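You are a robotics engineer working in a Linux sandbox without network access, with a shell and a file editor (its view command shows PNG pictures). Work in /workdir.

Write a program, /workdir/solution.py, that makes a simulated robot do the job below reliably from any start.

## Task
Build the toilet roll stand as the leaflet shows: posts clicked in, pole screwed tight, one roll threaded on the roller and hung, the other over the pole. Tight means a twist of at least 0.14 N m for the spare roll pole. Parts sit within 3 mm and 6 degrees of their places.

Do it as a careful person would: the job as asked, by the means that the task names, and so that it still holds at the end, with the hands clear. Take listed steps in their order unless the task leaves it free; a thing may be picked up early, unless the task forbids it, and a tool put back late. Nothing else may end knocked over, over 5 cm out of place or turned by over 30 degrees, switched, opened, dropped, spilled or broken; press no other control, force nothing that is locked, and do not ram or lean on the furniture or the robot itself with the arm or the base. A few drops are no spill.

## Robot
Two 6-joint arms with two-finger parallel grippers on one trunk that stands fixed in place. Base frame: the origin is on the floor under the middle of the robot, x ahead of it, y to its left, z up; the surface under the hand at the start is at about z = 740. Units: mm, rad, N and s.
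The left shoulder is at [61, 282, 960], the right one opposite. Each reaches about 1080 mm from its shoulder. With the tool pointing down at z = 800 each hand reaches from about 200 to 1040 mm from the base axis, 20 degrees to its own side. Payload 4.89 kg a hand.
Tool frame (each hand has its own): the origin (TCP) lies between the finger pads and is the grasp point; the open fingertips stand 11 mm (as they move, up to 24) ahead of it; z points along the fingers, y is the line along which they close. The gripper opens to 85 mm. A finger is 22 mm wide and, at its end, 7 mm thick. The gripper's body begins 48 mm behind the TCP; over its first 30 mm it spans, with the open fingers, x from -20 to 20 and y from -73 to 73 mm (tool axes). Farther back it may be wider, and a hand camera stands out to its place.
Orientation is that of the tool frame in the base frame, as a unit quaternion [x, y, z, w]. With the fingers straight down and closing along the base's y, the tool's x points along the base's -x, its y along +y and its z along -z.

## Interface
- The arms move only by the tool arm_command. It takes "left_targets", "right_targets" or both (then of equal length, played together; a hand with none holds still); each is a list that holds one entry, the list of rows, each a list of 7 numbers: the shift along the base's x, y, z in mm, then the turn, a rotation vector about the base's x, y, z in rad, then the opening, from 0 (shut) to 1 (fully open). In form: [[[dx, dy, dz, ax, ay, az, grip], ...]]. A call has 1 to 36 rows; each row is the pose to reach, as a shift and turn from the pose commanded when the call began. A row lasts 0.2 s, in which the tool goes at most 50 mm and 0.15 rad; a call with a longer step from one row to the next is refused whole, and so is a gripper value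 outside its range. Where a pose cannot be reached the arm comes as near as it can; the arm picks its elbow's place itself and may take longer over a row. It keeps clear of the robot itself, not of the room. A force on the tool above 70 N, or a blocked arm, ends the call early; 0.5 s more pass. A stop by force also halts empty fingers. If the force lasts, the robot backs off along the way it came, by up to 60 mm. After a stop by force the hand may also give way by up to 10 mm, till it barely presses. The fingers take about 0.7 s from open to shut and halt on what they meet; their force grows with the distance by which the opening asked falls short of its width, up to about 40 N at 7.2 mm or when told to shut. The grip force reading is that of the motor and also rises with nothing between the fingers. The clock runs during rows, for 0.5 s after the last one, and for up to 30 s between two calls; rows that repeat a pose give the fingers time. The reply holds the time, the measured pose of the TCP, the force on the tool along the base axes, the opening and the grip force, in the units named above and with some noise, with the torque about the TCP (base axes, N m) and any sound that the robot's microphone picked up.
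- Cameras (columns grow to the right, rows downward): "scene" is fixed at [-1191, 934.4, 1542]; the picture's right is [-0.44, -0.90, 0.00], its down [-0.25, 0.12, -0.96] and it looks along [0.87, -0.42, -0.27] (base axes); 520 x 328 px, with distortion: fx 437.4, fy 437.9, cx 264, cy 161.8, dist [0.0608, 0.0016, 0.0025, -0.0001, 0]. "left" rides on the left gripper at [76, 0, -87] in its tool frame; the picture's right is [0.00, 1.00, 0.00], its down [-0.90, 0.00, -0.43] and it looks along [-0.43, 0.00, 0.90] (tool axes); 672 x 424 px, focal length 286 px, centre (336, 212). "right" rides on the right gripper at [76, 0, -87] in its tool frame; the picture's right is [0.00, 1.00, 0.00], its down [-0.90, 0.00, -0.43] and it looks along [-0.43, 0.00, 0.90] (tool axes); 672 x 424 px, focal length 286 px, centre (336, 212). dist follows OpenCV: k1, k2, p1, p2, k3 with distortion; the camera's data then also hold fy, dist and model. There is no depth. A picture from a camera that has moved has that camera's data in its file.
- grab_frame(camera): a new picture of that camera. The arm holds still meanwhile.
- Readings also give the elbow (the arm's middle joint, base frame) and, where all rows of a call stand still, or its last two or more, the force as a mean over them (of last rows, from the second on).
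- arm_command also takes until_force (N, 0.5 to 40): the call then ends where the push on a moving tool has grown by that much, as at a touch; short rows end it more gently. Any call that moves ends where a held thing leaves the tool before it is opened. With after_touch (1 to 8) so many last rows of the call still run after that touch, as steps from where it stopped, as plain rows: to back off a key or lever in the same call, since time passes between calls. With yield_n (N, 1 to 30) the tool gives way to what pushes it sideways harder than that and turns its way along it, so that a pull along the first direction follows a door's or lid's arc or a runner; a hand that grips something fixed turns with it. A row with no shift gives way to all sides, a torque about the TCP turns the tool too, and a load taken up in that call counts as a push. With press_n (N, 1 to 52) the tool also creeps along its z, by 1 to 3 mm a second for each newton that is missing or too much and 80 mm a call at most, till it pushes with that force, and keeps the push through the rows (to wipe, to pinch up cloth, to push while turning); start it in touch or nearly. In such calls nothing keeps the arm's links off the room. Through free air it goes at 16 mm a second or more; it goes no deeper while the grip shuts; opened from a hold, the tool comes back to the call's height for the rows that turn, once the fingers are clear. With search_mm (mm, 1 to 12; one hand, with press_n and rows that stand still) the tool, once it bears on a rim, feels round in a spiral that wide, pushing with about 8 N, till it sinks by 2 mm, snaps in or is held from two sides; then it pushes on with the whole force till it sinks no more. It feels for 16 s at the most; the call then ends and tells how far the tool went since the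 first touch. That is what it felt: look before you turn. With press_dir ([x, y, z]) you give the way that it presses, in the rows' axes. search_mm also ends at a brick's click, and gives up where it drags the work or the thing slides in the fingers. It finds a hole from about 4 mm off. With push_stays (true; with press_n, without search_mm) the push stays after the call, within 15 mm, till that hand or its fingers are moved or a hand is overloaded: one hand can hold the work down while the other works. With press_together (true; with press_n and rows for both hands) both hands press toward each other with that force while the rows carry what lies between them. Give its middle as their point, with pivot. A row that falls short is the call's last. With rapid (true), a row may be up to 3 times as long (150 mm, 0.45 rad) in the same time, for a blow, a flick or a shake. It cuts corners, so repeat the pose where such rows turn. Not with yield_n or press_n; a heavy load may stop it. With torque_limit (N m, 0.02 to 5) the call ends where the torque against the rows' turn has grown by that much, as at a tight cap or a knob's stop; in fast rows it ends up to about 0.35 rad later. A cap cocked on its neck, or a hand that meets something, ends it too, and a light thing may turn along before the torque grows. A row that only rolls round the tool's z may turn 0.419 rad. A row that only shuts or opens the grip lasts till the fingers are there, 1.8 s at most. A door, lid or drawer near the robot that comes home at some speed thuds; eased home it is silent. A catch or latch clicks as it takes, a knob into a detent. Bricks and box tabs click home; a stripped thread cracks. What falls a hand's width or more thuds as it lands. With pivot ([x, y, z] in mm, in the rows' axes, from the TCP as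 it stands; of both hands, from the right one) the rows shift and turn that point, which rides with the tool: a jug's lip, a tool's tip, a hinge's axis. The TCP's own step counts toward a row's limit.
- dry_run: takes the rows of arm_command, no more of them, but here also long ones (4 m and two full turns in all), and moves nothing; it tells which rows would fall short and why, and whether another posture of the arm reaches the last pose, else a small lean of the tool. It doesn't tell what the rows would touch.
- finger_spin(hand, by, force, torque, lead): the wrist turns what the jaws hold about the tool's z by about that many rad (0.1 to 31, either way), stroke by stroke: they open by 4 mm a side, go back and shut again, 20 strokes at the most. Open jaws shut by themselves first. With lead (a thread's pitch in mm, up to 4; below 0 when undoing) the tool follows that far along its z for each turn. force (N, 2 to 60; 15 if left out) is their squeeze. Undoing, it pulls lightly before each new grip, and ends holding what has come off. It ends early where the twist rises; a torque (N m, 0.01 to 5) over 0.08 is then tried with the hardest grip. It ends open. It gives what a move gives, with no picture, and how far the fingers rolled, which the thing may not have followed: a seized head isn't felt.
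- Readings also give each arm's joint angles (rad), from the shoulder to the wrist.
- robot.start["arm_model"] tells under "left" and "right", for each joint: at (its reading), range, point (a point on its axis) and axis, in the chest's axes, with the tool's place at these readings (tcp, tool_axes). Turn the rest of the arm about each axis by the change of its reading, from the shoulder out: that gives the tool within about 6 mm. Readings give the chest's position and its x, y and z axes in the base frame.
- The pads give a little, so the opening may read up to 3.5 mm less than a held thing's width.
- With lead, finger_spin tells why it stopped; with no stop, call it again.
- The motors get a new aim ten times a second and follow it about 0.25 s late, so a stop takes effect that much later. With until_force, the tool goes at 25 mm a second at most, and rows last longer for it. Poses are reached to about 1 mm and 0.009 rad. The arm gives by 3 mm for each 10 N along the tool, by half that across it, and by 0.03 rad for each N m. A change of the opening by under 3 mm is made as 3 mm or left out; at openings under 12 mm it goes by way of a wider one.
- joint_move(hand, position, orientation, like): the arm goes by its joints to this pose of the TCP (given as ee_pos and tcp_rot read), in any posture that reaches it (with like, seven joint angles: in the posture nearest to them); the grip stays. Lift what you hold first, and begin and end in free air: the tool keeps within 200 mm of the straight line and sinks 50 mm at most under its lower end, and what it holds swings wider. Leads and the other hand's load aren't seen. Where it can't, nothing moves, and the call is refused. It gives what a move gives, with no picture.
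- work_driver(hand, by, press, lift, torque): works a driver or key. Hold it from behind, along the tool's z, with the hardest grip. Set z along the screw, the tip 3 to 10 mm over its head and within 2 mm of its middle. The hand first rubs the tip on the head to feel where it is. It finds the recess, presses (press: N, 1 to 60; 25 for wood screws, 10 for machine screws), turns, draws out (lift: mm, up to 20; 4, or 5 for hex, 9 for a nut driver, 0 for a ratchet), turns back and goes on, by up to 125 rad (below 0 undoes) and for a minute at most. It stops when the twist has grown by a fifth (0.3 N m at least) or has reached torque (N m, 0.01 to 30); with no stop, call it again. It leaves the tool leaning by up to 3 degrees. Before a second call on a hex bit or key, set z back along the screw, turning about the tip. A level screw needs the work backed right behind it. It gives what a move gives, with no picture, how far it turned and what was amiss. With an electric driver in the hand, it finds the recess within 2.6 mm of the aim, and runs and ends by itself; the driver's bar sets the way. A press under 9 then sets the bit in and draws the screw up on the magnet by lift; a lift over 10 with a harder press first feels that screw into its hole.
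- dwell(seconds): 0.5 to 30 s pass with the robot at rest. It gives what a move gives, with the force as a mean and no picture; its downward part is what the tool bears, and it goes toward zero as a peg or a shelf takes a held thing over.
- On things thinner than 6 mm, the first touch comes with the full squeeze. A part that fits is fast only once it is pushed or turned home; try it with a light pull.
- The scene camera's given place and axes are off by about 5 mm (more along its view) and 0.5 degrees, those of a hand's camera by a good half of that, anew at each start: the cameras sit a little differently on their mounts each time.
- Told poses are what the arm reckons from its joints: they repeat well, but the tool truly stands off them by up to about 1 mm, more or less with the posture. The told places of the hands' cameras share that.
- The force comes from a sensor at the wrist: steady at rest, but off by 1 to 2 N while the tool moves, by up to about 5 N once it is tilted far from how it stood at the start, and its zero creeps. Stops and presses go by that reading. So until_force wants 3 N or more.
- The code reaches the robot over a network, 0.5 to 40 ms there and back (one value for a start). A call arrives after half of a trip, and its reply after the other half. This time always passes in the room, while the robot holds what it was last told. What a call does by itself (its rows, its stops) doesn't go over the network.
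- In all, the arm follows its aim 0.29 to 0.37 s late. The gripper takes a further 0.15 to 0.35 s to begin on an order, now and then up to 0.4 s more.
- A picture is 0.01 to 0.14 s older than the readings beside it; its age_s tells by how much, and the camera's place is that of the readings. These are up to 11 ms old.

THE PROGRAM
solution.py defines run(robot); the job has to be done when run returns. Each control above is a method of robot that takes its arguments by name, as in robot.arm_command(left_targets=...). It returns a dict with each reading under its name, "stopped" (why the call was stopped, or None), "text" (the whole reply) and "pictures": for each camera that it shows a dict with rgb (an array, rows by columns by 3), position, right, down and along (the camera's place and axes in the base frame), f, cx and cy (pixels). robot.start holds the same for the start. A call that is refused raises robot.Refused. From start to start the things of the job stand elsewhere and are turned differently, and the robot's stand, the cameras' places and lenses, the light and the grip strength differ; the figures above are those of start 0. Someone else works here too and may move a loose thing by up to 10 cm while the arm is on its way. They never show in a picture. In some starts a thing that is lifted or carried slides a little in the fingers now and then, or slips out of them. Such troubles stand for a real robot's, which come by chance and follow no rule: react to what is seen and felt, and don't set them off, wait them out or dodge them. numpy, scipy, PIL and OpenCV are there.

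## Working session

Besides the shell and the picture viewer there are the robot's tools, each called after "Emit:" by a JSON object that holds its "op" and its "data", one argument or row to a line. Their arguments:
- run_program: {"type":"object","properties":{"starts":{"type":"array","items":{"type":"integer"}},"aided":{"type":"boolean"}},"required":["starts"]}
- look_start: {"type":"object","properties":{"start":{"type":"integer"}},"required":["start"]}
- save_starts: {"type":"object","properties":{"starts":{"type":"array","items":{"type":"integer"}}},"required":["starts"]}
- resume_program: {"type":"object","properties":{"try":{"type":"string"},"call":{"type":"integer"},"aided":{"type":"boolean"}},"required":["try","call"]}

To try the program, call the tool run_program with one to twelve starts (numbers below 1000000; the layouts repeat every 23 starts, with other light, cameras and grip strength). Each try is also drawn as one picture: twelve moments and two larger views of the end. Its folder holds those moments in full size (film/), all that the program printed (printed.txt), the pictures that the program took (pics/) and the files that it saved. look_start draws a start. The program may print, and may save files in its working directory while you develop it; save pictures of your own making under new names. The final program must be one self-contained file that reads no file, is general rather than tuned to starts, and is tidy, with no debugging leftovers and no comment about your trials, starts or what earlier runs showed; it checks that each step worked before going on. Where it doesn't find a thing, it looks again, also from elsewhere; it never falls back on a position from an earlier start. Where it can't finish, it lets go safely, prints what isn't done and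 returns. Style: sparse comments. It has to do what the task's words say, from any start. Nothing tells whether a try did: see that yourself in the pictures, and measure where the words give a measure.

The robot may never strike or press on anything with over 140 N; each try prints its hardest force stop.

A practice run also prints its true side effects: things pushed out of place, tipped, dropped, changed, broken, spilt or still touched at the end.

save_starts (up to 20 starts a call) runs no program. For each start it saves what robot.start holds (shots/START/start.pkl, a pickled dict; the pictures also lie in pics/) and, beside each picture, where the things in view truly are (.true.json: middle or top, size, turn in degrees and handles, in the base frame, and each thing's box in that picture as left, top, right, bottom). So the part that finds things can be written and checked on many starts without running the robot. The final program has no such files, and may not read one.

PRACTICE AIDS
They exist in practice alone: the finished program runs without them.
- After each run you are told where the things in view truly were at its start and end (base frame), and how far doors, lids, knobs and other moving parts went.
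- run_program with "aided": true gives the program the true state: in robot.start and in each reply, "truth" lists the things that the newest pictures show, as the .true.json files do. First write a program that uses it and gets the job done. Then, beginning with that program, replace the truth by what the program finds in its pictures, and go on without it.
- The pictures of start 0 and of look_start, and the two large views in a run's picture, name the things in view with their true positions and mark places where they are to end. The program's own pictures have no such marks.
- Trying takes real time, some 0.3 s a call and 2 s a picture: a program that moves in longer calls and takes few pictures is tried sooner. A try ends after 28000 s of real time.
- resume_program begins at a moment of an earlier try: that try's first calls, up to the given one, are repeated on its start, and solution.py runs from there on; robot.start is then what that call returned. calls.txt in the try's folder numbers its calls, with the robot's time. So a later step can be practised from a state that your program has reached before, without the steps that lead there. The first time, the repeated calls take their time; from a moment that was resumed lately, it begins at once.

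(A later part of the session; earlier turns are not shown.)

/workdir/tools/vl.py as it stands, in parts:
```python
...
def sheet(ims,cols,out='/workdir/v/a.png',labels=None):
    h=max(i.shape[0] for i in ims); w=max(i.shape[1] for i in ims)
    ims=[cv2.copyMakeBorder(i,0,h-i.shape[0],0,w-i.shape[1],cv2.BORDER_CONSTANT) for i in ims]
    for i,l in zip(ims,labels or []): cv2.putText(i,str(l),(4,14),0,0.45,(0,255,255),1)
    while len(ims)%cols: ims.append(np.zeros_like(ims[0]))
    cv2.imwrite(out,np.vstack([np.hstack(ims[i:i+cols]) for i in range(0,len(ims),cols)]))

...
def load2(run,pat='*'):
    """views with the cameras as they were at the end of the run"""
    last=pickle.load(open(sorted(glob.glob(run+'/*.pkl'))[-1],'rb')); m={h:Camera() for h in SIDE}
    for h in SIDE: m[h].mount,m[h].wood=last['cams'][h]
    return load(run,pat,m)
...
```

```bash
cd /workdir && sed -n 1,420p src/d_job.py
```

```text
# ---------------------------------------------------------------- moving, looking, handling

# parts: each held thing with its pose in the tool frame. origin: the tool's pose where it took them up.
Hold = namedtuple('Hold', 'hand width parts origin')
CAMERA_AT = np.array([76.0, 0.0, -87.0])
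ANY = Plan(None, None, None, 0.0)


def parked(hand):
    return pose([400, 520 * SIDE[hand], 1080], frame(-Z, -X))


class Mover:
    """Moves the hands, and what they hold, among the things on the table."""

    def __init__(self, robot):
        self.arms = Arms(robot)
        self.cameras = {hand: Camera() for hand in SIDE}
        self.things, self.close_ups = [], []
        self.hold = self.table = None

    @property
    def base(self):
        return self.all('base')[0]

    def all(self, kind):
        return [thing for thing in self.things if thing.kind == kind]

    def loose(self, kind):
        return [thing for thing in self.all(kind) if not thing.fitted]

    def others(self, *parts):
        parts += tuple(self.hold.parts) if self.hold else ()
        return [thing for thing in self.things if thing not in parts]

    def load(self, hand):
        if self.hold and self.hold.hand == hand:
            return np.vstack([to_world(T, part.skin) for part, T in self.hold.parts.items()])
        return None

    def track(self):
        """Follows the held parts and notices when they are gone."""
        if self.hold:
            hand, width, parts, _ = self.hold
            for part, T in parts.items():
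                part.T = self.arms.tool(hand) @ T
            if self.arms.width(hand) < width - 5 or 'left the tool' in (self.arms.reading['stopped'] or ''):
                self.hold = None
                for part in parts:
                    part.lost = True
                raise Setback(f'the {next(iter(parts)).kind} slipped out of the fingers')

    def move(self, hand, goal, step=30.0, **options):
        stopped = self.arms.move(hand, goal, step, **options)
        self.track()
        if stopped and not options.get('until_force'):
            raise Setback(f'the {hand} arm was {stopped}')
        return stopped

    def shift(self, hand, way, step=30.0, **options):
        return self.move(hand, shifted(self.arms.tool(hand), way), step, **options)

    def go(self, hand, goal, opening=None):
        """Travels to the goal on a free path, with the other arm out of the way."""
        other = 'left' if hand == 'right' else 'right'
        if gap(goal, parked(hand))[0] > 1 and gap(self.arms.tool(other), parked(other))[0] > 30:
            self.go(other, parked(other))
        load = self.load(hand)
        width = max(self.arms.width(hand), opening or 0)
        legs = route(hand, self.arms.tool(hand), goal, width, self.others(), load)
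        if legs is None:
            raise Setback(f'no free path for the {hand} arm')
        for stop, winding in legs:
            self.move(hand, stop, 42.0 if load is None else 24.0, winding=winding)
        if opening is not None:
            self.arms.fingers(hand, opening)
        if gap(self.arms.tool(hand), goal)[0] > 2.5:
            self.move(hand, goal)


class Finder(Mover):
    """Keeps the places of the things up to date with the hands' cameras."""

    def look(self, hand):
        self.arms.stay(hand)
        self.track()
        picture = self.arms.robot.grab_frame(camera=hand)['pictures'][hand]
        return View(picture, self.arms.tool(hand), self.arms.width(hand), self.cameras[hand])

    def look_at(self, point, distance, slant, hands=SIDE, seen=(), spin=None):
        """A view of the point from about `slant` off the vertical, with the wrist turned to about `spin`."""
        turns = np.array([leaning(0 * Z, Z, way, tilt * DEG, 85, ahead)[:3, :3]
                          for tilt in (0, 15, 30, 45) for way in around(16) for ahead in (False, True)])
        rays = turns @ unit(np.array([-0.25, 0, 0.97]))
        poses = np.array([pose(point - distance * ray - R @ CAMERA_AT, R) for R, ray in zip(turns, rays)])
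        ranked = []
        for hand in hands:
            slack, spins, _ = posture(hand, poses)
            costs = strain(slack) / 4 + abs(np.arccos(-rays[:, 2]) - slant)
            costs += abs(spins) / 8 if spin is None else abs(spins - spin)
            costs += np.linalg.norm(poses[:, :3, 3] - self.arms.tool(hand)[:3, 3], axis=1) / 2000
            ranked += [(cost, hand, i) for i, cost in enumerate(costs) if np.isfinite(cost)]
        screens = [thing for thing in self.others(*seen) if thing.kind != 'base']
        for margin, (_, hand, i) in itertools.product((25, 2, -np.inf), sorted(ranked)):
            sight = point - np.linspace(20, distance, 16)[:, None] * rays[i]
            if distance_to(sight, screens).min() > margin and clearance(hand, poses[i:i + 1], 85, self.things)[0] > 20:
                self.go(hand, poses[i], 85)
                return self.look(hand)
        if distance > 500:
            raise Setback('there is no place to look from')
        return self.look_at(point, distance + 100, slant, hands, seen, spin)

    def look_closely(self, part, spot):
        slants = (0.35, 0.8) if part.kind == 'pole' else (0.0, 0.65)
        self.close_ups = [self.look_at(spot, 200 + min(part.size, 100), slant, seen=(part,)) for slant in slants]
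        return self.close_ups

    def sweep(self, again=False):
        """Views of the whole table."""
        views = []
        for hand, ys in (('left', (380, 60)), ('right', (-540, -220))):
            for x, z, tilt, y in ((640, 1060, 5, ys[0]), (830, 1040, 20, ys[0]), (830, 1040, 20, ys[1]),
                                  (640, 1060, 5, ys[1])):
                at = np.array([x, y, z]) + again * np.array([40, 130 * SIDE[hand], 20])
                self.go(hand, pose(at, turn(-(tilt + 8 * again) * DEG * Y) @ frame(-Z, -X)), 85)
                views.append(self.look(hand))
        return views

    def collect(self, kinds, views):
        """Adds the things of these kinds to the known ones; looks again if parts are missing."""
        for kind in kinds:
            count, needed = PARTS.get(kind, 1), kind in PARTS or kind == 'base'
            for again in (False, True):
                views += self.sweep(again) if again else []
                for thing in detect(kind, views, self.things, self.table, [kind in ('post', 'roller')], count + 2):
                    if len(self.all(kind)) < count and thing.support > 0.28 and apart(thing, self.things):
                        self.things.append(thing)
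                if len(self.all(kind)) == count or not needed:
                    break
            else:
                raise Setback(f'a {kind} is nowhere to be seen')

    def survey(self):
        """Finds the table and all on it, and calibrates the cameras on the large things."""
        self.things, views = [], self.sweep()
        for camera in self.cameras.values():
            camera.learn_wood([view for view in views if view.source is camera])
        self.table = find_table(views)
        self.collect(('roll', 'base', 'leaflet', 'pole'), views)
        for hand, (spin, slant, distance) in itertools.product(
                ('right', 'left'), ((0, 0.6, 260), (1.7, 0.2, 300), (-1.7, 0.2, 300))):
            point = self.base.at + 70 * unit((shoulder(hand) - self.base.at) * [1, 1, 0])
            views.append(self.look_at(point, distance, slant, [hand], spin=spin))
        calibrate(self.all('roll') + [self.base], views)
        self.things = self.all('roll') + self.all('leaflet')
        self.collect(('base', 'pole', 'rack', 'rosette', 'post', 'roller', 'rest'), views)

    def place(self, thing, T):
        """Notes a thing's new pose; what is fitted to the base goes along with it."""
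        for part in self.things:
            if part.fitted and thing.kind == 'base':
                part.T = T @ np.linalg.inv(thing.T) @ part.T
        thing.T = T

    def inspect(self, part):
        """Finds the part: where it is thought to be, near there, or anywhere on the table."""
        others, reach = self.others(part), part.size + 125
        attitudes = (False, True) if part.kind in ('rosette', 'pole', 'roll') else (part.kind != 'base',)

        def guesses():
            yield Thing(part.kind, part.T)
            for again in (False, True):
                found = detect(part.kind, self.sweep(again), others, self.table, attitudes, 4)
                yield from [thing for i, thing in enumerate(found) if apart(thing, others + found[:i])][:3]

        for guess in guesses():
            for _ in range(3):
                spot = guess.middle
                area = [(spot[k] - reach, spot[k] + reach) for k in (0, 1)]
                guess = detect(part.kind, self.look_closely(part, spot), others, area, attitudes, 2, guess)[0]
                if guess.support < SURE[part.kind] - 0.1:
                    break
                if np.linalg.norm((guess.middle - spot)[:2]) < 35:
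                    if guess.support < SURE[part.kind]:
                        break
                    self.place(part, guess.T)
                    part.leaning = guess.leaning
                    return
        raise Setback(f'a {part.kind} is nowhere to be seen')

    def refit(self, thing, views, play):
        """Whether the views show the thing within `play` of where it is thought to be; if so, refines its place."""
        twin = Thing(thing.kind, thing.T)
        others = [other for other in self.things if other is not thing]
        found = fit(twin, views, others, sliding(twin, play, 0.1)) > SURE[thing.kind] - 0.05
        if found:
            self.place(thing, twin.T)
        return found

    def confirm(self, part, hand):
        """Whether a last look shows the part where the close look found it."""
        view, before = self.look(hand), part.T
        if not self.refit(part, [view], 5) or gap(part.T, before)[0] > 5:
            return False
        self.place(part, before)
        return self.refit(part, self.close_ups + [view], 2)


class Handler(Finder):
    """Takes parts up and sets them down."""

    def pick(self, part, plan):
        """Takes the part and lifts it; False if a last look shows that the plan no longer fits."""
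        hand, grip, planned = plan.hand, plan.grip, part.T
        self.go(hand, backed(grip_pose(part.T, grip), STAND_OFF), grip.opening)
        if not self.confirm(part, hand):
            self.inspect(part)
            if np.linalg.norm(part.at - planned[:3, 3]) > 4 or abs(part.axis @ planned[:3, 2]) < 0.99:
                return False
            self.place(part, shifted(planned, part.at - planned[:3, 3]))
            self.go(hand, backed(grip_pose(part.T, grip), STAND_OFF), grip.opening)
        tool = grip_pose(part.T, grip)
        self.move(hand, backed(tool, 45))
        self.move(hand, tool, 4.0, until_force=5)
        if gap(self.arms.tool(hand), tool)[0] < 2.5:
            width = self.arms.fingers(hand, 0)
            if abs(width - grip.width) < 4:
                self.hold, part.lost = Hold(hand, width, {part: np.linalg.inv(grip.G)}, tool), False
                self.shift(hand, LIFT * Z, 8.0)
                return True
        part.lost = True
        self.let_go(hand, grip.opening)
        raise Setback(f'the fingers missed the {part.kind}')

    def let_go(self, hand, opening=None):
        self.track()
        opening = opening or self.hold.width + 14
        self.hold = None
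        self.arms.fingers(hand, opening)
        self.move(hand, backed(self.arms.tool(hand), RETREAT), 12.0)

    def tool_for(self, part, T):
        return T @ np.linalg.inv(self.hold.parts[part])

    def lower(self, part, goal, free, force=4.0, beyond=4.0):
        """Lowers the held part from `free` above the goal till it touches; returns how far above the goal it is."""
        hand, tool = self.hold.hand, self.tool_for(part, goal)
        self.move(hand, shifted(tool, free * Z), 8.0)
        self.move(hand, shifted(tool, -beyond * Z), 1.5, until_force=force)
        return part.at[2] - goal[2, 3]

    def put_down(self, part, goal):
        self.go(self.hold.hand, shifted(self.tool_for(part, goal), LIFT * Z))
        self.lower(part, goal, LIFT - 5, beyond=15.0)
        self.let_go(self.hold.hand)
        part.T, part.leaning = goal, False

    def free_places(self, part, toppled):
        """Resting poses on the bare table, the handiest first."""
        (x0, x1), (y0, y1) = self.table
        model = Thing(part.kind, resting(part.kind, (0, 0), 0, toppled))
        reach = np.linalg.norm(model.surface[:, :2], axis=1).max()
        edge = reach + (60 if model.lying and part.kind == 'roll' else 20)
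        spots = grid((x0 + edge, x1 - edge), (y0 + edge, y1 - edge), TABLE + 8, 30).reshape(-1, 3)
        room = distance_to(spots, self.others(part), 200) - reach
        radius = np.min([np.linalg.norm((spots - shoulder(hand))[:, :2], axis=1) for hand in SIDE], axis=0)
        order = np.argsort(np.linalg.norm(spots - part.at, axis=1) / 4 + abs(radius - 730) / 2 - np.minimum(room, 70) * 2)
        taken = []
        for spot in spots[order][room[order] > 12]:
            if all(np.linalg.norm(spot - other) > 55 for other in taken):
                taken.append(spot)
                yield [resting(part.kind, spot[:2], yaw, toppled) for yaw in np.arange(12 if model.lying else 1) * np.pi / 6]

    def plan_staging(self, part, rate, toppled):
        """A move of the part to a free place for which `rate` has a plan."""
        grips, others = moving_grips(part), self.others(part)
        for places in itertools.islice(self.free_places(part, toppled), 20):
            plans = [(rate(Thing(part.kind, T)), T) for T in places]
            best = None
            for onward, T in sorted((pair for pair in plans if pair[0]), key=lambda pair: pair[0].cost)[:4]:
                plan = plan_move(part, grips, set_downs(part, T), LIFT, others)
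                if plan and (not best or plan.cost + onward.cost < best.cost):
                    best = plan._replace(cost=plan.cost + onward.cost)
            if best:
                return best
        return None

    def stage(self, part, rate, toppled):
        """Sets the part down where `rate` has a plan for it, or else clears a neighbour out of the way."""
        plan = self.plan_staging(part, rate, toppled)
        if not plan:
            near = [thing for thing in self.others(part) if thing.kind in PARTS and not thing.fitted
                    and np.linalg.norm(thing.at - part.at) < 260]
            for neighbour in sorted(near, key=lambda thing: np.linalg.norm(thing.at - part.at)):
                def away(moved):
                    return np.linalg.norm(moved.at - part.at) > 280 and ANY

                if self.plan_staging(neighbour, away, neighbour.lying):
                    self.inspect(neighbour)
                    part, plan = neighbour, self.plan_staging(neighbour, away, neighbour.lying)
                    break
        if not plan:
            raise Setback(f'there is no way to take the {part.kind}')
        if self.pick(part, plan):
            self.put_down(part, plan.goal)

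    def fetch(self, parts, planner):
        """Takes one of the parts in a grip for which the planner has a goal; returns the part and its plan."""
        def direct(part):
            askew = part.leaning or part.middle[2] > TABLE + 14
            return None if askew and part.kind in ('post', 'roller') else planner(part, self.others(part))

        def ease(part):
            plan = direct(part)
            return not part.lost, plan.cost if plan else 100 + part.at[0]

        part = min(parts, key=ease)
        for _ in range(6):
            self.inspect(part)
            plan = direct(part)
            if not plan:
                self.stage(part, lambda moved: planner(moved, self.others(part)), part.lying and part.kind != 'roll')
            elif self.pick(part, plan):
                return part, plan
        raise Setback(f'the {part.kind} could not be taken')

    def clear_hands(self):
        """Puts back what is held, and draws the hands away from the work."""
        if self.hold:
            hand, _, parts, origin = self.hold
            self.shift(hand, 15 * Z, 5.0)
            part = next(iter(parts))
            self.put_down(part, origin @ parts[part])
        for hand in SIDE:
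            if self.arms.tool(hand)[2, 3] < 1000:
                self.arms.fingers(hand, max(self.arms.width(hand) + 12, 36))
                for _ in range(2):
                    if not self.arms.move(hand, backed(self.arms.tool(hand), 40), 8.0):
                        break

    def recover(self):
        self.clear_hands()
        strays = [part for part in self.things if part.lost]
        for part in strays:
            part.T = propped(Thing(part.kind, part.T), []).T
        for part in sorted(strays, key=lambda part: -part.size):
            self.inspect(part)


# ---------------------------------------------------------------- the job

SPARE_RELEASE = POLE_HEIGHT + 3 + 14 - ROLL_HALF
BALL_GRIP = 147.0
SHALLOW = ((0, 14), (22, 14))
ROLLER_RELEASE, ROLL_SHORT = 20.0, 8.0
RINGS = [0 * X] + [radius * way for radius, count in ((1.8, 6), (3.8, 10)) for way in around(count)]


def seat(base, kind, x=0.0):
    """Where a part belongs on the base."""
    middle = sum(SOCKETS) / 2
    return base @ {'rosette': pose([x, 0, 0]), 'post': pose([x, 0, POST_SEAT]), 'pole': pose([STUD, 0, 0]),
                   'roller': pose([middle, 0, ROLLER_SEAT], frame(X, Z)),
                   'hung': pose([middle, 0, ROLLER_SEAT + BARREL - CORE], frame(X, Z)),
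                   'spare': pose([STUD, 0, ROLL_HALF])}[kind]


def within_reach(base):
    """Whether the arms can do every step with the base at this pose."""
    standing = Thing('pole', pose())
    steps = [('rosette', rosette_grips()[::6], seat(base, 'rosette', x), 35) for x in SOCKETS]
    steps += [('post', post_grips(), seat(base, 'post', x), 35) for x in SOCKETS]
    steps += [('pole', pole_grips(standing)[:1], seat(base, 'pole'), 30),
              ('roller', roller_grips(), seat(base, 'roller'), 90),
              ('roll', roll_grips(SHALLOW)[::5], shifted(seat(base, 'pole'), SPARE_RELEASE * Z), 95)]
    for kind, grips, goal, rise in steps:
        places = (alike(kind, goal)[:, None] @ np.array([grip.G for grip in grips])).reshape(-1, 4, 4)
        places = places[(abs(places[:, 2, 1]) < 0.12) & (places[:, 2, 2] < -0.3)]
        if not any((np.minimum(posture(hand, places)[0], posture(hand, shifted(places, rise * Z))[0]) > 0.12).any()
                   for hand in SIDE):
            return False
    return True


class Job(Handler):
    def hover(self, part, goal, rise):
        """Brings the held part over its goal on the base; returns the goal as a look from there gives it."""
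        relative = np.linalg.inv(self.base.T) @ goal
        self.go(self.hold.hand, shifted(self.tool_for(part, goal), rise * Z))
        if not self.refit(self.base, [self.look(self.hold.hand)], 2.5):
            self.base.lost = True
            raise Setback('the base is not where it was')
        return self.base.T @ relative

    def release(self, part, T, opening=None):
        """Lets the part go at its place, and makes sure that it stays there."""
        hand = self.hold.hand
        self.let_go(hand, opening)
        part.T = T
        if not self.refit(part, [self.look(hand)], 3) and not self.refit(part, self.look_closely(part, part.middle), 3):
            part.lost = True
            raise Setback(f'the {part.kind} did not stay in its place')
        part.T, part.fitted, part.leaning = T, True, False

    def bring_base_near(self):
        base = self.base
        for _ in range(5):
            if within_reach(base.T):
                return
            ways = [sign * base.T[:3, k] for k in (0, 1) for sign in (1, -1)]
            pulls = [(distance + 8, way) for distance in range(5, 160, 5) for way in ways if way[0] < 0.3]
            distance, way = next(((d, w) for d, w in pulls if within_reach(shifted(base.T, (d - 8) * w))), (0, X))
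            if not distance:
                break
            path = [Thing('base', shifted(base.T, d * way)) for d in spaced(0, distance, 30)]

            def room(thing):
                return distance_to(thing.surface, path).min()
```

```bash
cd /workdir && sed -n 420,1000p src/d_job.py; cat src/dev.py
```

```text
                return distance_to(thing.surface, path).min()

            blocking = [thing for thing in self.things if thing.kind in PARTS and room(thing) < 4]
            if blocking:
                self.inspect(blocking[0])
                self.stage(blocking[0], lambda moved: room(moved) > 30 and ANY, blocking[0].lying)
            else:
                self.drag_base(way, distance)
        raise Setback('the base is out of reach')

    def drag_base(self, way, distance):
        base, options = self.base, []
        for x, tilt, k, sense, ahead in itertools.product(SOCKETS, (0, 20, 35), (0, 1), (1, -1), (False, True)):
            toward, width = sense * base.T[:3, k], (20, 16)[k]
            corner = to_world(base.T, np.array([[x, 0, 3.0]]))[0] - lead(tilt * DEG, 12) * toward
            tool = leaning(corner, Z, toward, tilt * DEG, width, ahead)
            poses = np.array([tool, backed(tool, STAND_OFF), shifted(tool, distance * way)])
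            for hand in SIDE:
                cost = strain(posture(hand, poses)[0].min()) + tilt * DEG + 2 * abs(toward @ way) + (x < -50) * 3
                if np.isfinite(cost) and clearance(hand, poses, 40, self.others(base)).min() > 5:
                    options.append((cost, hand, width, np.linalg.inv(base.T) @ tool))
        if not options:
            raise Setback('there is no way to take hold of the base')
        _, hand, width, G = min(options, key=lambda option: option[0])
        self.go(hand, backed(base.T @ G, STAND_OFF), 40)
        if self.refit(base, [self.look(hand)], 2.5):
            self.move(hand, backed(base.T @ G, 30))
            self.move(hand, base.T @ G, 4.0, until_force=5)
            if abs(self.arms.fingers(hand, 0) - width) < 4:
                self.arms.shift(hand, distance * way, 5.0, until_force=35)
                base.T = shifted(base.T, (self.arms.tool(hand) - base.T @ G)[:3, 3] * [1, 1, 0])
            self.let_go(hand, 40)
        self.inspect(base)

    def fit_rosette(self, x):
        part, plan = self.fetch(self.loose('rosette'), lambda part, others: plan_move(
            part, rosette_grips(), alike('rosette', seat(self.base.T, 'rosette', x)), 35, others))
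        goal = self.hover(part, plan.goal, 35)
        for offset in RINGS:
            if self.lower(part, shifted(goal, offset), SOCKET_TOP + 5) < 3.5:
                return self.release(part, goal)
            self.shift(plan.hand, 5 * Z, 5.0)
        raise Setback('the rosette does not go over its socket')

    def set_post(self, x):
        part, plan = self.fetch(self.loose('post'), lambda part, others: plan_move(
            part, post_grips(), alike('post', seat(self.base.T, 'post', x)), 35, others))
        goal = self.hover(part, plan.goal, 35)
        self.arms.heard = ''
        for offset in ((0, 0), (2.2, 0), (-2.2, 0), (0, 1.8), (0, -1.8), (4.4, 0), (-4.4, 0)):
            aim = shifted(goal, goal[:3, :2] @ offset)
            if self.lower(part, aim, 22, force=8) > 6:
                self.wiggle(part)
            if part.at[2] - goal[2, 3] < 6:
                return self.release(part, goal, 38)
            self.shift(plan.hand, 6 * Z, 6.0)
        raise Setback('the post does not enter its socket')

    def wiggle(self, part):
        """Turns the held part to and fro about the vertical under a light push, so that its peg finds the slot."""
        hand, tool = self.hold.hand, self.arms.tool(self.hold.hand)
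        angles = np.interp(np.arange(1, 25), (0, 6, 18, 24), (0, 10, -10, 0)) * DEG
        self.arms.play(hand, np.array([turned(tool, a * Z, part.at) for a in angles]), press_n=5, press_dir=[0, 0, -1])
        self.track()

    def click_post(self, x):
        """Presses on both prongs with the fingertips till the snap is heard."""
        if 'snap' in self.arms.heard:
            return
        top, options = shifted(seat(self.base.T, 'post', x), 51 * Z), []
        for tilt, sense, ahead in itertools.product(np.array([0, 15, 30, 42]) * DEG, (1, -1), (False, True)):
            way = sense * top[:3, 0]
            tool = leaning(top[:3, 3] - (0 if tilt else 11) * way, Z, way, tilt, 13, ahead)
            poses = np.array([shifted(tool, d * Z) for d in (5, 25)])
            for hand in SIDE:
                cost = strain(posture(hand, poses)[0].min()) + 2 * tilt + 0.3 * ahead
                if np.isfinite(cost) and clearance(hand, poses, 13, self.things).min() > 3:
                    options.append((cost, hand, tool))
        if not options:
            raise Setback('there is no way to press on the post')
        _, hand, tool = min(options, key=lambda option: option[0])
        self.go(hand, shifted(tool, 25 * Z), 13)
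        self.move(hand, shifted(tool, -5 * Z), 2.0, until_force=5)
        for force in (20, 30, 40, 52):
            self.arms.stay(hand, 8, press_n=force, press_dir=[0, 0, -1])
            if 'snap' in self.arms.heard:
                break
        self.shift(hand, 45 * Z, 8.0)
        if 'snap' not in self.arms.heard:
            raise Setback('the post did not click')

    def set_pole(self):
        part, plan = self.fetch(self.loose('pole'), lambda part, others: plan_move(
            part, pole_grips(part), alike('pole', seat(self.base.T, 'pole')), 30, others))
        goal = self.hover(part, plan.goal, 30)
        for offset in RINGS:
            height = self.lower(part, shifted(goal, offset), STUD_TOP + 6)
            if height < 9:
                self.arms.fingers(plan.hand, self.hold.width + 6)
                return self.release(part, shifted(goal, 5 * Z), 50)
            self.shift(plan.hand, 5 * Z, 5.0)
        raise Setback('the pole does not go onto its stud')

    def screw_pole(self):
        pole = self.all('pole')[0]
        hand = min(SIDE, key=lambda hand: np.linalg.norm(pole.at - shoulder(hand)))
        tool = pose(pole.at + BALL_GRIP * Z, frame(-Z, shoulder(hand) - pole.at))
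        self.go(hand, backed(tool, 40), 60)
        self.move(hand, tool, 4.0, until_force=5)
        tight = False
        for _ in range(5):
            self.arms.call('finger_spin', hand=hand, by=12.5, force=30, torque=0.25, lead=1.25)
            tight = 'rose to the torque' in self.arms.reading['text']
            if tight:
                break
        self.arms.asked[hand] = 0
        self.let_go(hand, 50)
        if not tight:
            raise Setback('the pole does not tighten')
        pole.T = seat(self.base.T, 'pole')

    def threading(self, hand, grip, roll, others):
        """The cost and the tool's poses before and after the roller has gone through the lying roll; or None."""
        options = []
        for sense in (1, -1):
            end = pose(roll.at + 3 * Z, frame(sense * roll.axis, Z)) @ grip.G
            inward = unit((roll.at - end[:3, 3]) * [1, 1, 0])
            end = shifted(end, -ROLL_SHORT * inward)
            poses = np.array([shifted(end, -d * inward) for d in (0, 45, 90, 135)] + [shifted(end, 35 * Z)])
            load = to_world(np.linalg.inv(grip.G), SKINS['roller'])
            cost = strain(posture(hand, poses)[0].min())
            if np.isfinite(cost) and clearance(hand, poses, grip.width, others, load).min() > 8:
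                options.append((cost, poses[3], end))
        return min(options, key=lambda option: option[0], default=None)

    def lay_roll(self, roller, goals):
        """Lays a roll on its side where a hand that can hang the roller can also thread it."""
        grip = roller_grips()[0]
        hands = [hand for hand in SIDE if (posture(hand, shifted(goals[[0, 24]] @ grip.G, 70 * Z))[0] > 0.05).any()]
        roll = min(self.loose('roll'), key=lambda roll: (not roll.lying, roll.at[0]))

        def threadable(moved):
            ways = [self.threading(hand, grip, moved, self.others(roll, roller)) for hand in hands]
            return min((ANY._replace(cost=way[0]) for way in ways if way), key=lambda plan: plan.cost, default=None)

        for _ in range(5):
            self.inspect(roll)
            if roll.lying and not roll.leaning and threadable(roll):
                return roll
            self.stage(roll, threadable, True)
        raise Setback('no roll could be laid on its side')

    def hang_roll(self):
        roller = self.all('roller')[0]
        goals = alike('roller', shifted(seat(self.base.T, 'roller'), ROLLER_RELEASE * Z))
        roll = self.lay_roll(roller, goals)
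        _, plan = self.fetch([roller], lambda part, others: plan_move(
            part, roller_grips(), goals, 70, [thing for thing in others],
            extra=lambda hand, grip: self.threading(hand, grip, roll, self.others(roll, roller))))
        hand = plan.hand
        _, before, end = self.threading(hand, plan.grip, roll, self.others(roll))
        self.go(hand, before)
        self.move(hand, end, 5.0, until_force=5)
        self.hold.parts[roll] = np.linalg.inv(shifted(self.arms.tool(hand), 6 * Z)) @ roll.T
        self.shift(hand, 35 * Z, 5.0)
        if not self.refit(roll, [self.look(hand)], 5):
            del self.hold.parts[roll]
            roll.lost = True
            raise Setback('the roll is not on the roller')
        inward = unit((plan.goal[:3, 3] - self.tool_for(roller, plan.goal)[:3, 3]) * [1, 1, 0])
        goal = shifted(self.hover(roller, shifted(plan.goal, -ROLL_SHORT * inward), 68), ROLL_SHORT * inward)
        self.move(hand, shifted(self.tool_for(roller, goal), 9 * Z - ROLL_SHORT * inward), 3.0, until_force=4)
        for offset in (0, -2.5, 2.5, -5):
            if self.lower(roller, shifted(goal, offset * inward), 9, force=3, beyond=0) < 2.6:
                break
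            self.shift(hand, 5 * Z, 5.0)
        else:
            raise Setback('the roller does not go between the forks')
        self.let_go(hand, 36)
        roller.T, roll.T = seat(self.base.T, 'roller'), shifted(seat(self.base.T, 'hung'), ROLL_SHORT * inward)
        if not self.refit(roll, self.look_closely(roll, roll.at), 6):
            roll.lost = roller.lost = True
            raise Setback('the roll does not hang in the forks')
        roller.fitted = roll.fitted = True

    def fit_spare(self):
        pole = self.all('pole')[0]
        goals = alike('roll', shifted(seat(self.base.T, 'pole'), SPARE_RELEASE * Z))
        roll, plan = self.fetch(self.loose('roll'), lambda part, others: plan_move(
            part, roll_grips(SHALLOW), goals, 95, [thing for thing in others if thing is not pole]))
        goal = self.hover(roll, plan.goal, 95)
        for offset in RINGS[:7]:
            self.move(plan.hand, shifted(self.tool_for(roll, goal), 95 * Z + 3 * offset), 8.0)
            self.move(plan.hand, shifted(self.tool_for(roll, goal), 3 * offset), 4.0, until_force=4)
            if roll.at[2] < goal[2, 3] + 20:
                break
            self.shift(plan.hand, 8 * Z, 8.0)
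        else:
            raise Setback('the spare roll does not go over the pole')
        self.let_go(plan.hand)
        roll.T = seat(self.base.T, 'spare')
        if not self.refit(roll, self.look_closely(roll, roll.at), 11):
            roll.lost = True
            raise Setback('the spare roll did not stay over the pole')
        roll.fitted = True

    def centre(self, kind):
        roll = min(self.all('roll'), key=lambda roll: np.linalg.norm(roll.at - seat(self.base.T, kind)[:3, 3]))
        for attempt in range(6):
            views = self.look_closely(roll, roll.at)
            if not (self.refit(self.base, views, 2.5) and self.refit(roll, views, 9)):
                raise Setback(f'the {kind} roll is not at its place')
            miss = (seat(self.base.T, kind)[:3, 3] - roll.at) * [1, 1, 0]
            if kind == 'hung':
                miss = self.base.T[:3, 0] * (miss @ self.base.T[:3, 0])
            if np.linalg.norm(miss) < 1.4 + 0.15 * attempt:
                return
            self.nudge(roll, miss)
        raise Setback(f'the {kind} roll is not in the middle')

    def nudge(self, roll, miss):
        """Pushes the roll by `miss` with the side of the shut fingers."""
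        way = unit(miss)
        target, points = Thing('roll', shifted(roll.T, miss)), hand_balls(0)[0]
        options = []
        for tilt, sense, ahead in itertools.product((0, 12, 24, 34), (1, -1), (False, True)):
            height = BASE_TOP + (111 if roll.lying else 62 - 1.2 * tilt if sense > 0 else 62 + tilt)
            tool = leaning([*(target.at - 100 * way)[:2], height], Z, sense * way, tilt * DEG, 0, ahead)
            fingers = to_world(tool, np.vstack([spaced(points[i], points[i] - 40 * Z, 1.0) for i in (0, 20)]))
            for _ in range(12):
                advance = target.distance(fingers).min()
                tool, fingers = shifted(tool, advance * way), fingers + advance * way
            start = shifted(tool, -(np.linalg.norm(miss) + 7) * way)
            poses = np.array([tool, start, backed(start, 45)])
            for hand in SIDE:
                cost = strain(posture(hand, poses)[0].min()) + tilt * DEG * (1 if sense > 0 else 3)
                if (np.isfinite(cost) and clearance(hand, poses, 0, self.others(roll)).min() > 3
                        and clearance(hand, poses[1:], 0, [roll]).min() > 3):
                    options.append((cost, hand, poses))
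        if not options:
            raise Setback('there is no way to push the roll')
        _, hand, (tool, start, above) = min(options, key=lambda option: option[0])
        self.go(hand, above, 0)
        self.move(hand, start, 4.0, until_force=5)
        self.move(hand, tool, 1.0, until_force=6)
        roll.T = target.T
        self.move(hand, start, 5.0)
        self.move(hand, above, 12.0)

    def steps(self):
        yield 'finding the parts', self.survey
        yield 'drawing the base within reach', self.bring_base_near
        sockets = sorted(SOCKETS, key=lambda x: -seat(self.base.T, 'post', x)[0, 3])
        for x in sockets:
            yield 'a rosette', functools.partial(self.fit_rosette, x)
        for x in sockets:
            yield 'a post', functools.partial(self.set_post, x)
            yield 'clicking a post in', functools.partial(self.click_post, x)
        yield 'the pole', self.set_pole
        yield 'tightening the pole', self.screw_pole
        yield 'the hung roll', self.hang_roll
        yield 'centring the hung roll', functools.partial(self.centre, 'hung')
        yield 'the spare roll', self.fit_spare
        yield 'centring the spare roll', functools.partial(self.centre, 'spare')

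    def persist(self, step):
        """Tries a step till it works; returns the last setback if it doesn't."""
        setback = None
        for _ in range(7):
            try:
                if setback:
                    self.recover()
                step()
                return None
            except Setback as why:
                setback = why
                self.report(why)
        return setback

    def report(self, why):
        print(f'Trying again: {why}.')

    def build(self):
        for name, step in self.steps():
            setback = self.persist(step)
            if setback:
                print(f'Not done: {name} and all that follows, as {setback}.')
                self.persist(self.clear_hands)
                break
        else:
            print('The stand is built.')
        for hand in SIDE:
            self.persist(lambda: self.go(hand, parked(hand)))


def run(robot):
    Job(robot).build()


import pickle, traceback
np.set_printoptions(precision=1, suppress=True, linewidth=170)
KIND={'stand base':'base','post rosette':'rosette','cradle post':'post','spare roll pole':'pole','stand roller':'roller','fresh toilet roll':'roll'}
DROP=0
class Dev(Job):
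    count=0; tag=''; truth=[]; part=None; fuse=None; drops=0
    def note(s,t):
        with open('log.txt','a') as f: print(f"{s.arms.reading['time_s']:6.1f}",t,file=f)
    def report(s,why):
        s.note(f'SETBACK {why}'); print(f"{s.arms.reading['time_s']:.0f}",str(why)[:50])
    def look(s,hand):
        s.arms.stay(hand); s.track()
        r=s.arms.robot.grab_frame(camera=hand); p=r['pictures'][hand]; s.truth=r.get('truth') or []; s.count+=1
        part=s.part if s.part in s.things else None
        pickle.dump(dict(p,tag=s.tag,hand=hand,truth=s.truth,tool=s.arms.tool(hand),width=s.arms.width(hand),things=[(t.kind,t.T,t.fitted) for t in s.things],
            cams={h:(c.mount,c.wood) for h,c in s.cameras.items()},table=s.table,
            part=s.things.index(part) if part else None,held=[s.things.index(t) for t in s.hold.parts] if s.hold else []),open(f'{s.count:03d}_{s.tag}_{part.kind if part else ""}.pkl','wb'))
        return View(p,s.arms.tool(hand),s.arms.width(hand),s.cameras[hand])
    def err(s,part):
        c=[t for t in s.truth if KIND.get(t['name'])==part.kind]
        if not c: return ''
        t=min(c,key=lambda t:np.linalg.norm(part.middle-t['centre'])); d=part.middle-t['centre']
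        return f" err {d} yaw {t['yaw']} tilt {t['tilt']}"+(' BIGERR' if np.linalg.norm(d)>4 else '')
    def survey(s):
        s.tag='survey'; super().survey(); s.note(' '.join(f'{t.kind}{t.at}{t.support:.2f}' for t in s.things))
    def inspect(s,part):
        s.tag,s.part='inspect',part; old=part.middle; super().inspect(part)
        s.note(f'inspect #{s.count} {part.kind} {part.middle} ax {part.axis[2]:.2f} lean {part.leaning} moved {np.linalg.norm(part.middle-old):.1f}'+s.err(part))
    def refit(s,thing,views,play):
        twin=Thing(thing.kind,thing.T); sup=fit(twin,views,[o for o in s.things if o is not thing],sliding(twin,play,0.1))
        old=thing.at; r=super().refit(thing,views,play)
        s.note(f'   refit #{s.count} {thing.kind} x{len(views)} {sup:.2f} by {twin.at-old}'+s.err(twin)+('' if r else ' NOTSEEN')); return r
    def track(s):
        st=s.arms.reading['stopped']
        if st and 'as much as was asked' not in st: s.note('STOP '+st)
        if 'reach' in s.arms.reading['text'] or 'heard' in s.arms.reading['text']: s.note([l for l in s.arms.reading['text'].split('\n') if 'reach' in l or 'heard' in l])
        super().track()
    def pick(s,part,plan):
        t=grip_pose(part.T,plan.grip); p=plan.goal@plan.grip.G; s.tag,s.part='confirm',part
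        s.note(f"PICK {part.kind} {part.at} {plan.hand} tilt {np.degrees(np.arccos(min(1,-t[2,2]))):.0f}/{np.degrees(np.arccos(min(1,-p[2,2]))):.0f} tw {plan.grip.twist/DEG:.0f} -> {plan.goal[:3,3]}")
        r=super().pick(part,plan); s.tag='held'
        if r: s.note(f'   width {s.hold.width} for {plan.grip.width:.1f}')
        if r and DROP:
            if not s.drops: s.rng=np.random.default_rng(int(abs(s.base.at[1])*10)); s.drops=1
            s.fuse=s.rng.uniform(1,9) if s.rng.random()<DROP and not getattr(part,'dropped',0) else None
        return r
    def move(s,hand,goal,step=30.0,**options):
        if s.hold and s.fuse is not None and not options.get('until_force'):
            poses=line(s.arms.tool(hand),goal,step,0.11,options.get('winding',0)); n=int(s.fuse/0.25)
            if len(poses)>n:
                s.fuse=None; s.arms.play(hand,poses[:n+1]); s.track(); part=next(iter(s.hold.parts)); part.dropped=1
                s.note(f'DROP {part.kind} at {part.middle}'); s.arms.fingers(hand,s.hold.width+25); s.arms.stay(hand,3)
                s.hold=s.hold._replace(width=999); s.track()
            s.fuse-=len(poses)*0.25+0.5
            s.fuse=max(s.fuse,0)
        return super().move(hand,goal,step,**options)
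    def lower(s,part,*a,**k):
        s.fuse=None; r=super().lower(part,*a,**k); s.note(f'   lowered {part.kind} {r:.1f}'); return r
    def wiggle(s,part):
        z=part.at[2]; super().wiggle(part); s.note(f'   wiggled {part.at[2]-z:.1f}')
    def nudge(s,roll,miss):
        s.note(f'NUDGE {miss}'); super().nudge(roll,miss)
    def persist(s,step):
        s.note(f'== {getattr(step,"func",step).__name__}'); return super().persist(step)

def run(robot):
    job=Dev(robot)
    try: job.build(); print(job.arms.reading['time_s'])
    except Exception: print(traceback.format_exc()[-600:])
```

```bash
cd /workdir && cat tools/vl.py tools/t16.py tools/t17.py tools/t18.py; cat tools/t8.sh; ls runs; ls runs/016* | head -30
```

```text
import sys, glob, pickle, time, numpy as np, cv2
np.set_printoptions(precision=2,suppress=True,linewidth=170)
FILES=('a_geom.py','b_arms.py','c_vision.py')
exec(compile(''.join(open('/workdir/src/'+f).read() for f in FILES),'sol','exec'))
KIND={'stand base':'base','post rosette':'rosette','cradle post':'post','spare roll pole':'pole','stand roller':'roller','fresh toilet roll':'roll'}
RUNS=sorted(glob.glob('/workdir/runs/01[45]_start*'))
def load(run,pat='*',mounts=None):
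    mounts=mounts or {h:Camera() for h in SIDE}; out=[]
    for f in sorted(glob.glob(f'{run}/{pat}.pkl')):
        p=pickle.load(open(f,'rb')); v=View(p,p['tool'],p['width'],mounts[p['hand']]); v.p=p; v.name=f.split('/')[-1][:-4]; v.hand=p['hand']; out.append(v)
    return out,mounts
def things_of(v):
    out=[]
    for k,T,f in v.p['things']: t=Thing(k,T); t.fitted=f; out.append(t)
    return out
def draw(v,outlines,sc=3,pad=12,box=None):
    px=np.vstack([o.pixels for o in outlines])
    if box is None:
        lo=np.maximum(px.min(0)-pad,0).astype(int); hi=np.minimum(px.max(0)+pad,[672,424]).astype(int)
    else: lo,hi=np.array(box[:2]),np.array(box[2:])
    im=v.p['rgb'][lo[1]:hi[1],lo[0]:hi[0],::-1]
    im=np.clip(im*(110/np.mean(im)),0,255).astype(np.uint8)
    im=cv2.resize(im,None,fx=sc,fy=sc,interpolation=cv2.INTER_CUBIC)
    for q in (px-lo+0.5)*sc-0.5: cv2.circle(im,tuple(np.int32(q*16)),14,(255,255,0),-1,cv2.LINE_AA,4)
    return im[::-1,::-1].copy()
def sheet(ims,cols,out='/workdir/v/a.png',labels=None):
    h=max(i.shape[0] for i in ims); w=max(i.shape[1] for i in ims)
    ims=[cv2.copyMakeBorder(i,0,h-i.shape[0],0,w-i.shape[1],cv2.BORDER_CONSTANT) for i in ims]
    for i,l in zip(ims,labels or []): cv2.putText(i,str(l),(4,14),0,0.45,(0,255,255),1)
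    while len(ims)%cols: ims.append(np.zeros_like(ims[0]))
    cv2.imwrite(out,np.vstack([np.hstack(ims[i:i+cols]) for i in range(0,len(ims),cols)]))

def cams(run):
    d=pickle.load(open(run+'/cams.pk','rb')); m={h:Camera() for h in SIDE}
    for h in SIDE: m[h].mount,m[h].wood=d[h]
    return m
def save_cams(run,m): pickle.dump({h:(m[h].mount,m[h].wood) for h in SIDE},open(run+'/cams.pk','wb'))

def load2(run,pat='*'):
    """views with the cameras as they were at the end of the run"""
    last=pickle.load(open(sorted(glob.glob(run+'/*.pkl'))[-1],'rb')); m={h:Camera() for h in SIDE}
    for h in SIDE: m[h].mount,m[h].wood=last['cams'][h]
    return load(run,pat,m)
def true_things(views):
    out={}
    for v in views:
        for t in v.p['truth']:
            if t['name'] in KIND:
                k=KIND[t['name']]; c=np.array(t['centre'],float)
                if k in('base','roll','rosette','pole'):
                    out[k,tuple(c)]=Thing(k,resting(k,c[:2],t['yaw']*DEG,False,TABLE+20*(k=='pole')))
    return list(out.values())
def mount_str(c): return f'{c.mount[:3,3]} {rotvec(c.mount[:3,:3])/DEG}'
exec(open('/workdir/tools/vl.py').read())
runs=[r for r in sorted(glob.glob('/workdir/runs/01[56]_start*'))][int(sys.argv[1])::2]
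def tbase(v):
    t=[t for t in v.p['truth'] if t['name']=='stand base']; return np.array(t[0]['centre'][:2]) if t else None
for run in runs:
    m={h:Camera() for h in SIDE}
    vs=load(run,'0[01]*',m)[0][:14]
    hov=load(run,'0[1-4]*_hover_*' if '015_' in run else '0[1-4]*_held_*',m)[0]
    hov=[v for v in hov if v.p['held'] and things_of(v)[v.p['held'][0]].kind in('rosette','post','pole')][:5]
    th=true_things(vs); base=[t for t in th if t.kind=='base'][0]; B=base.at[:2].copy()
    hov=[v for v in hov if tbase(v) is not None and np.linalg.norm(tbase(v)-B)<2]
    if not hov: continue
    big=[t for t in th if t.kind in('base','roll')]
    def single():
        out=[]
        for v in hov:
            b=Thing('base',base.T); fit(b,[v],[t for t in things_of(v) if t.kind!='base'],sliding(b,2.5,.1)); out.append(np.linalg.norm(b.at[:2]-B))
        return np.array(out)
    def rep(n): print(' ',n,'base',base.at[:2]-B,'single',single(),' L',mount_str(m['left']))
    print(run[-7:]); calibrate(big,vs); rep('A')
    calibrate(th,vs); rep('B')
    calibrate([base],vs+hov[:2]); rep('C')
exec(open('/workdir/tools/vl.py').read())
run=sys.argv[1]
vs,m=load2(run,'0[0-5]*')
th=true_things(vs[:14]); base=[t for t in th if t.kind=='base'][0]
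for v in vs:
    b=Thing('base',base.T); oth=[t for t in things_of(v) if t.kind!='base']
    o=Outline(b,v,oth)
    if len(o.points)<120 or v.hand!=sys.argv[2]: continue
    s=fit(b,[v],oth,np.eye(6)*[4,4,4,.015,.015,.015])
    print(v.name[:14],len(o.points),f'{s:.2f}',b.at-base.at,rotvec(b.T[:3,:3]@base.T[:3,:3].T)/DEG,'tcp',v.p['tool'][:3,3].round(),'z',v.p['tool'][:3,2],'x',v.p['tool'][:3,0].round(1))
exec(open('/workdir/tools/vl.py').read())
run=sys.argv[1]
al,m=load2(run,'0[0-4]*'); vs=al[:14]; hov=[al[i-1] for i in (17,18,22,23,40)]
th=true_things(vs); big=[t for t in th if t.kind in('base','roll')]
def sup(v,th):
    tr=np.hstack([nearest_edges(o,1.0)[1] for t in th for o in outlines_of(t,[v],[x for x in th if x is not t])]+[[]]); return tr.sum()/(len(tr)+10)
def rep(n): print(n,mount_str(m['left']),th[0].at,np.array([sup(v,big) for v in vs+hov if v.hand=='left']))
rep('as run')
for ty,rx in ((3.2,-0.08),(-8,-1.9),(-2.8,-0.2),(2,-0.98),(-6,-0.98)):
    m['left'].mount=pose([0.84,ty,2.15],turn(np.array([rx,0.5,0.37])*DEG)); rep('  try')
m['left'].mount=pose([0.84,3.2,2.15],turn(np.array([-.08,0.5,0.37])*DEG))
calibrate(big,vs); rep('recal')
for _ in range(4): calibrate(big,vs+hov); rep('recal+hov')
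(OMP_NUM_THREADS=1 python tools/t8.py 0 > v/d1.txt 2>&1 & OMP_NUM_THREADS=1 python tools/t8.py 1 > v/d2.txt 2>&1; wait); cat v/d1.txt v/d2.txt | grep -v "^ " | grep -v "^_\?start"; for k in $@; do cat v/d1.txt v/d2.txt | grep "^  $k" | sed 's/, /,/g; s/0\././g; s/ a0//g' | awk '{$1="";printf "%s;",$0}END{print ""}' | sed "s/^/$k /"; done
002_start1
004_start1
005_start9
006_start9
007_start9
008_start17
009_start17
010_start17
011_start17
012_start17
013_start10
013_start3
014_start10
014_start2
014_start3
014_start9
015_start23
015_start27
015_start28
015_start29
015_start30
015_start31
015_start35
015_start37
015_start38
015_start40
015_start44
015_start45
016_start46
016_start47
016_start48
016_start49
016_start50
016_start51
runs/016_start46:
001_survey_.pkl
002_survey_.pkl
003_survey_.pkl
004_survey_.pkl
005_survey_.pkl
006_survey_.pkl
007_survey_.pkl
008_survey_.pkl
009_survey_.pkl
010_survey_.pkl
011_survey_.pkl
012_survey_.pkl
013_survey_.pkl
014_survey_.pkl
015_inspect_rosette.pkl
016_inspect_rosette.pkl
017_confirm_rosette.pkl
018_held_rosette.pkl
019_held_rosette.pkl
020_inspect_rosette.pkl
021_inspect_rosette.pkl
022_confirm_rosette.pkl
023_held_rosette.pkl
024_held_rosette.pkl
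025_inspect_post.pkl
026_inspect_post.pkl
027_confirm_post.pkl
028_held_post.pkl
029_held_post.pkl
```

```bash
cd /workdir && cat > tools/t19.py <<'E'
exec(open('/workdir/tools/vl.py').read())
ims=[]
for run in ('016_start51','016_start46','016_start48'):
    vs,m=load2('runs/'+run,'00[1-4]*'); v=vs[2]
    im=v.p['rgb'][200:,100:572,::-1]
    ims.append(cv2.resize(im,None,fx=2,fy=2,interpolation=cv2.INTER_CUBIC)); print(v.p['width'])
sheet(ims,1)
E
python tools/t19.py
```

```text
85.0
85.0
85.0
```

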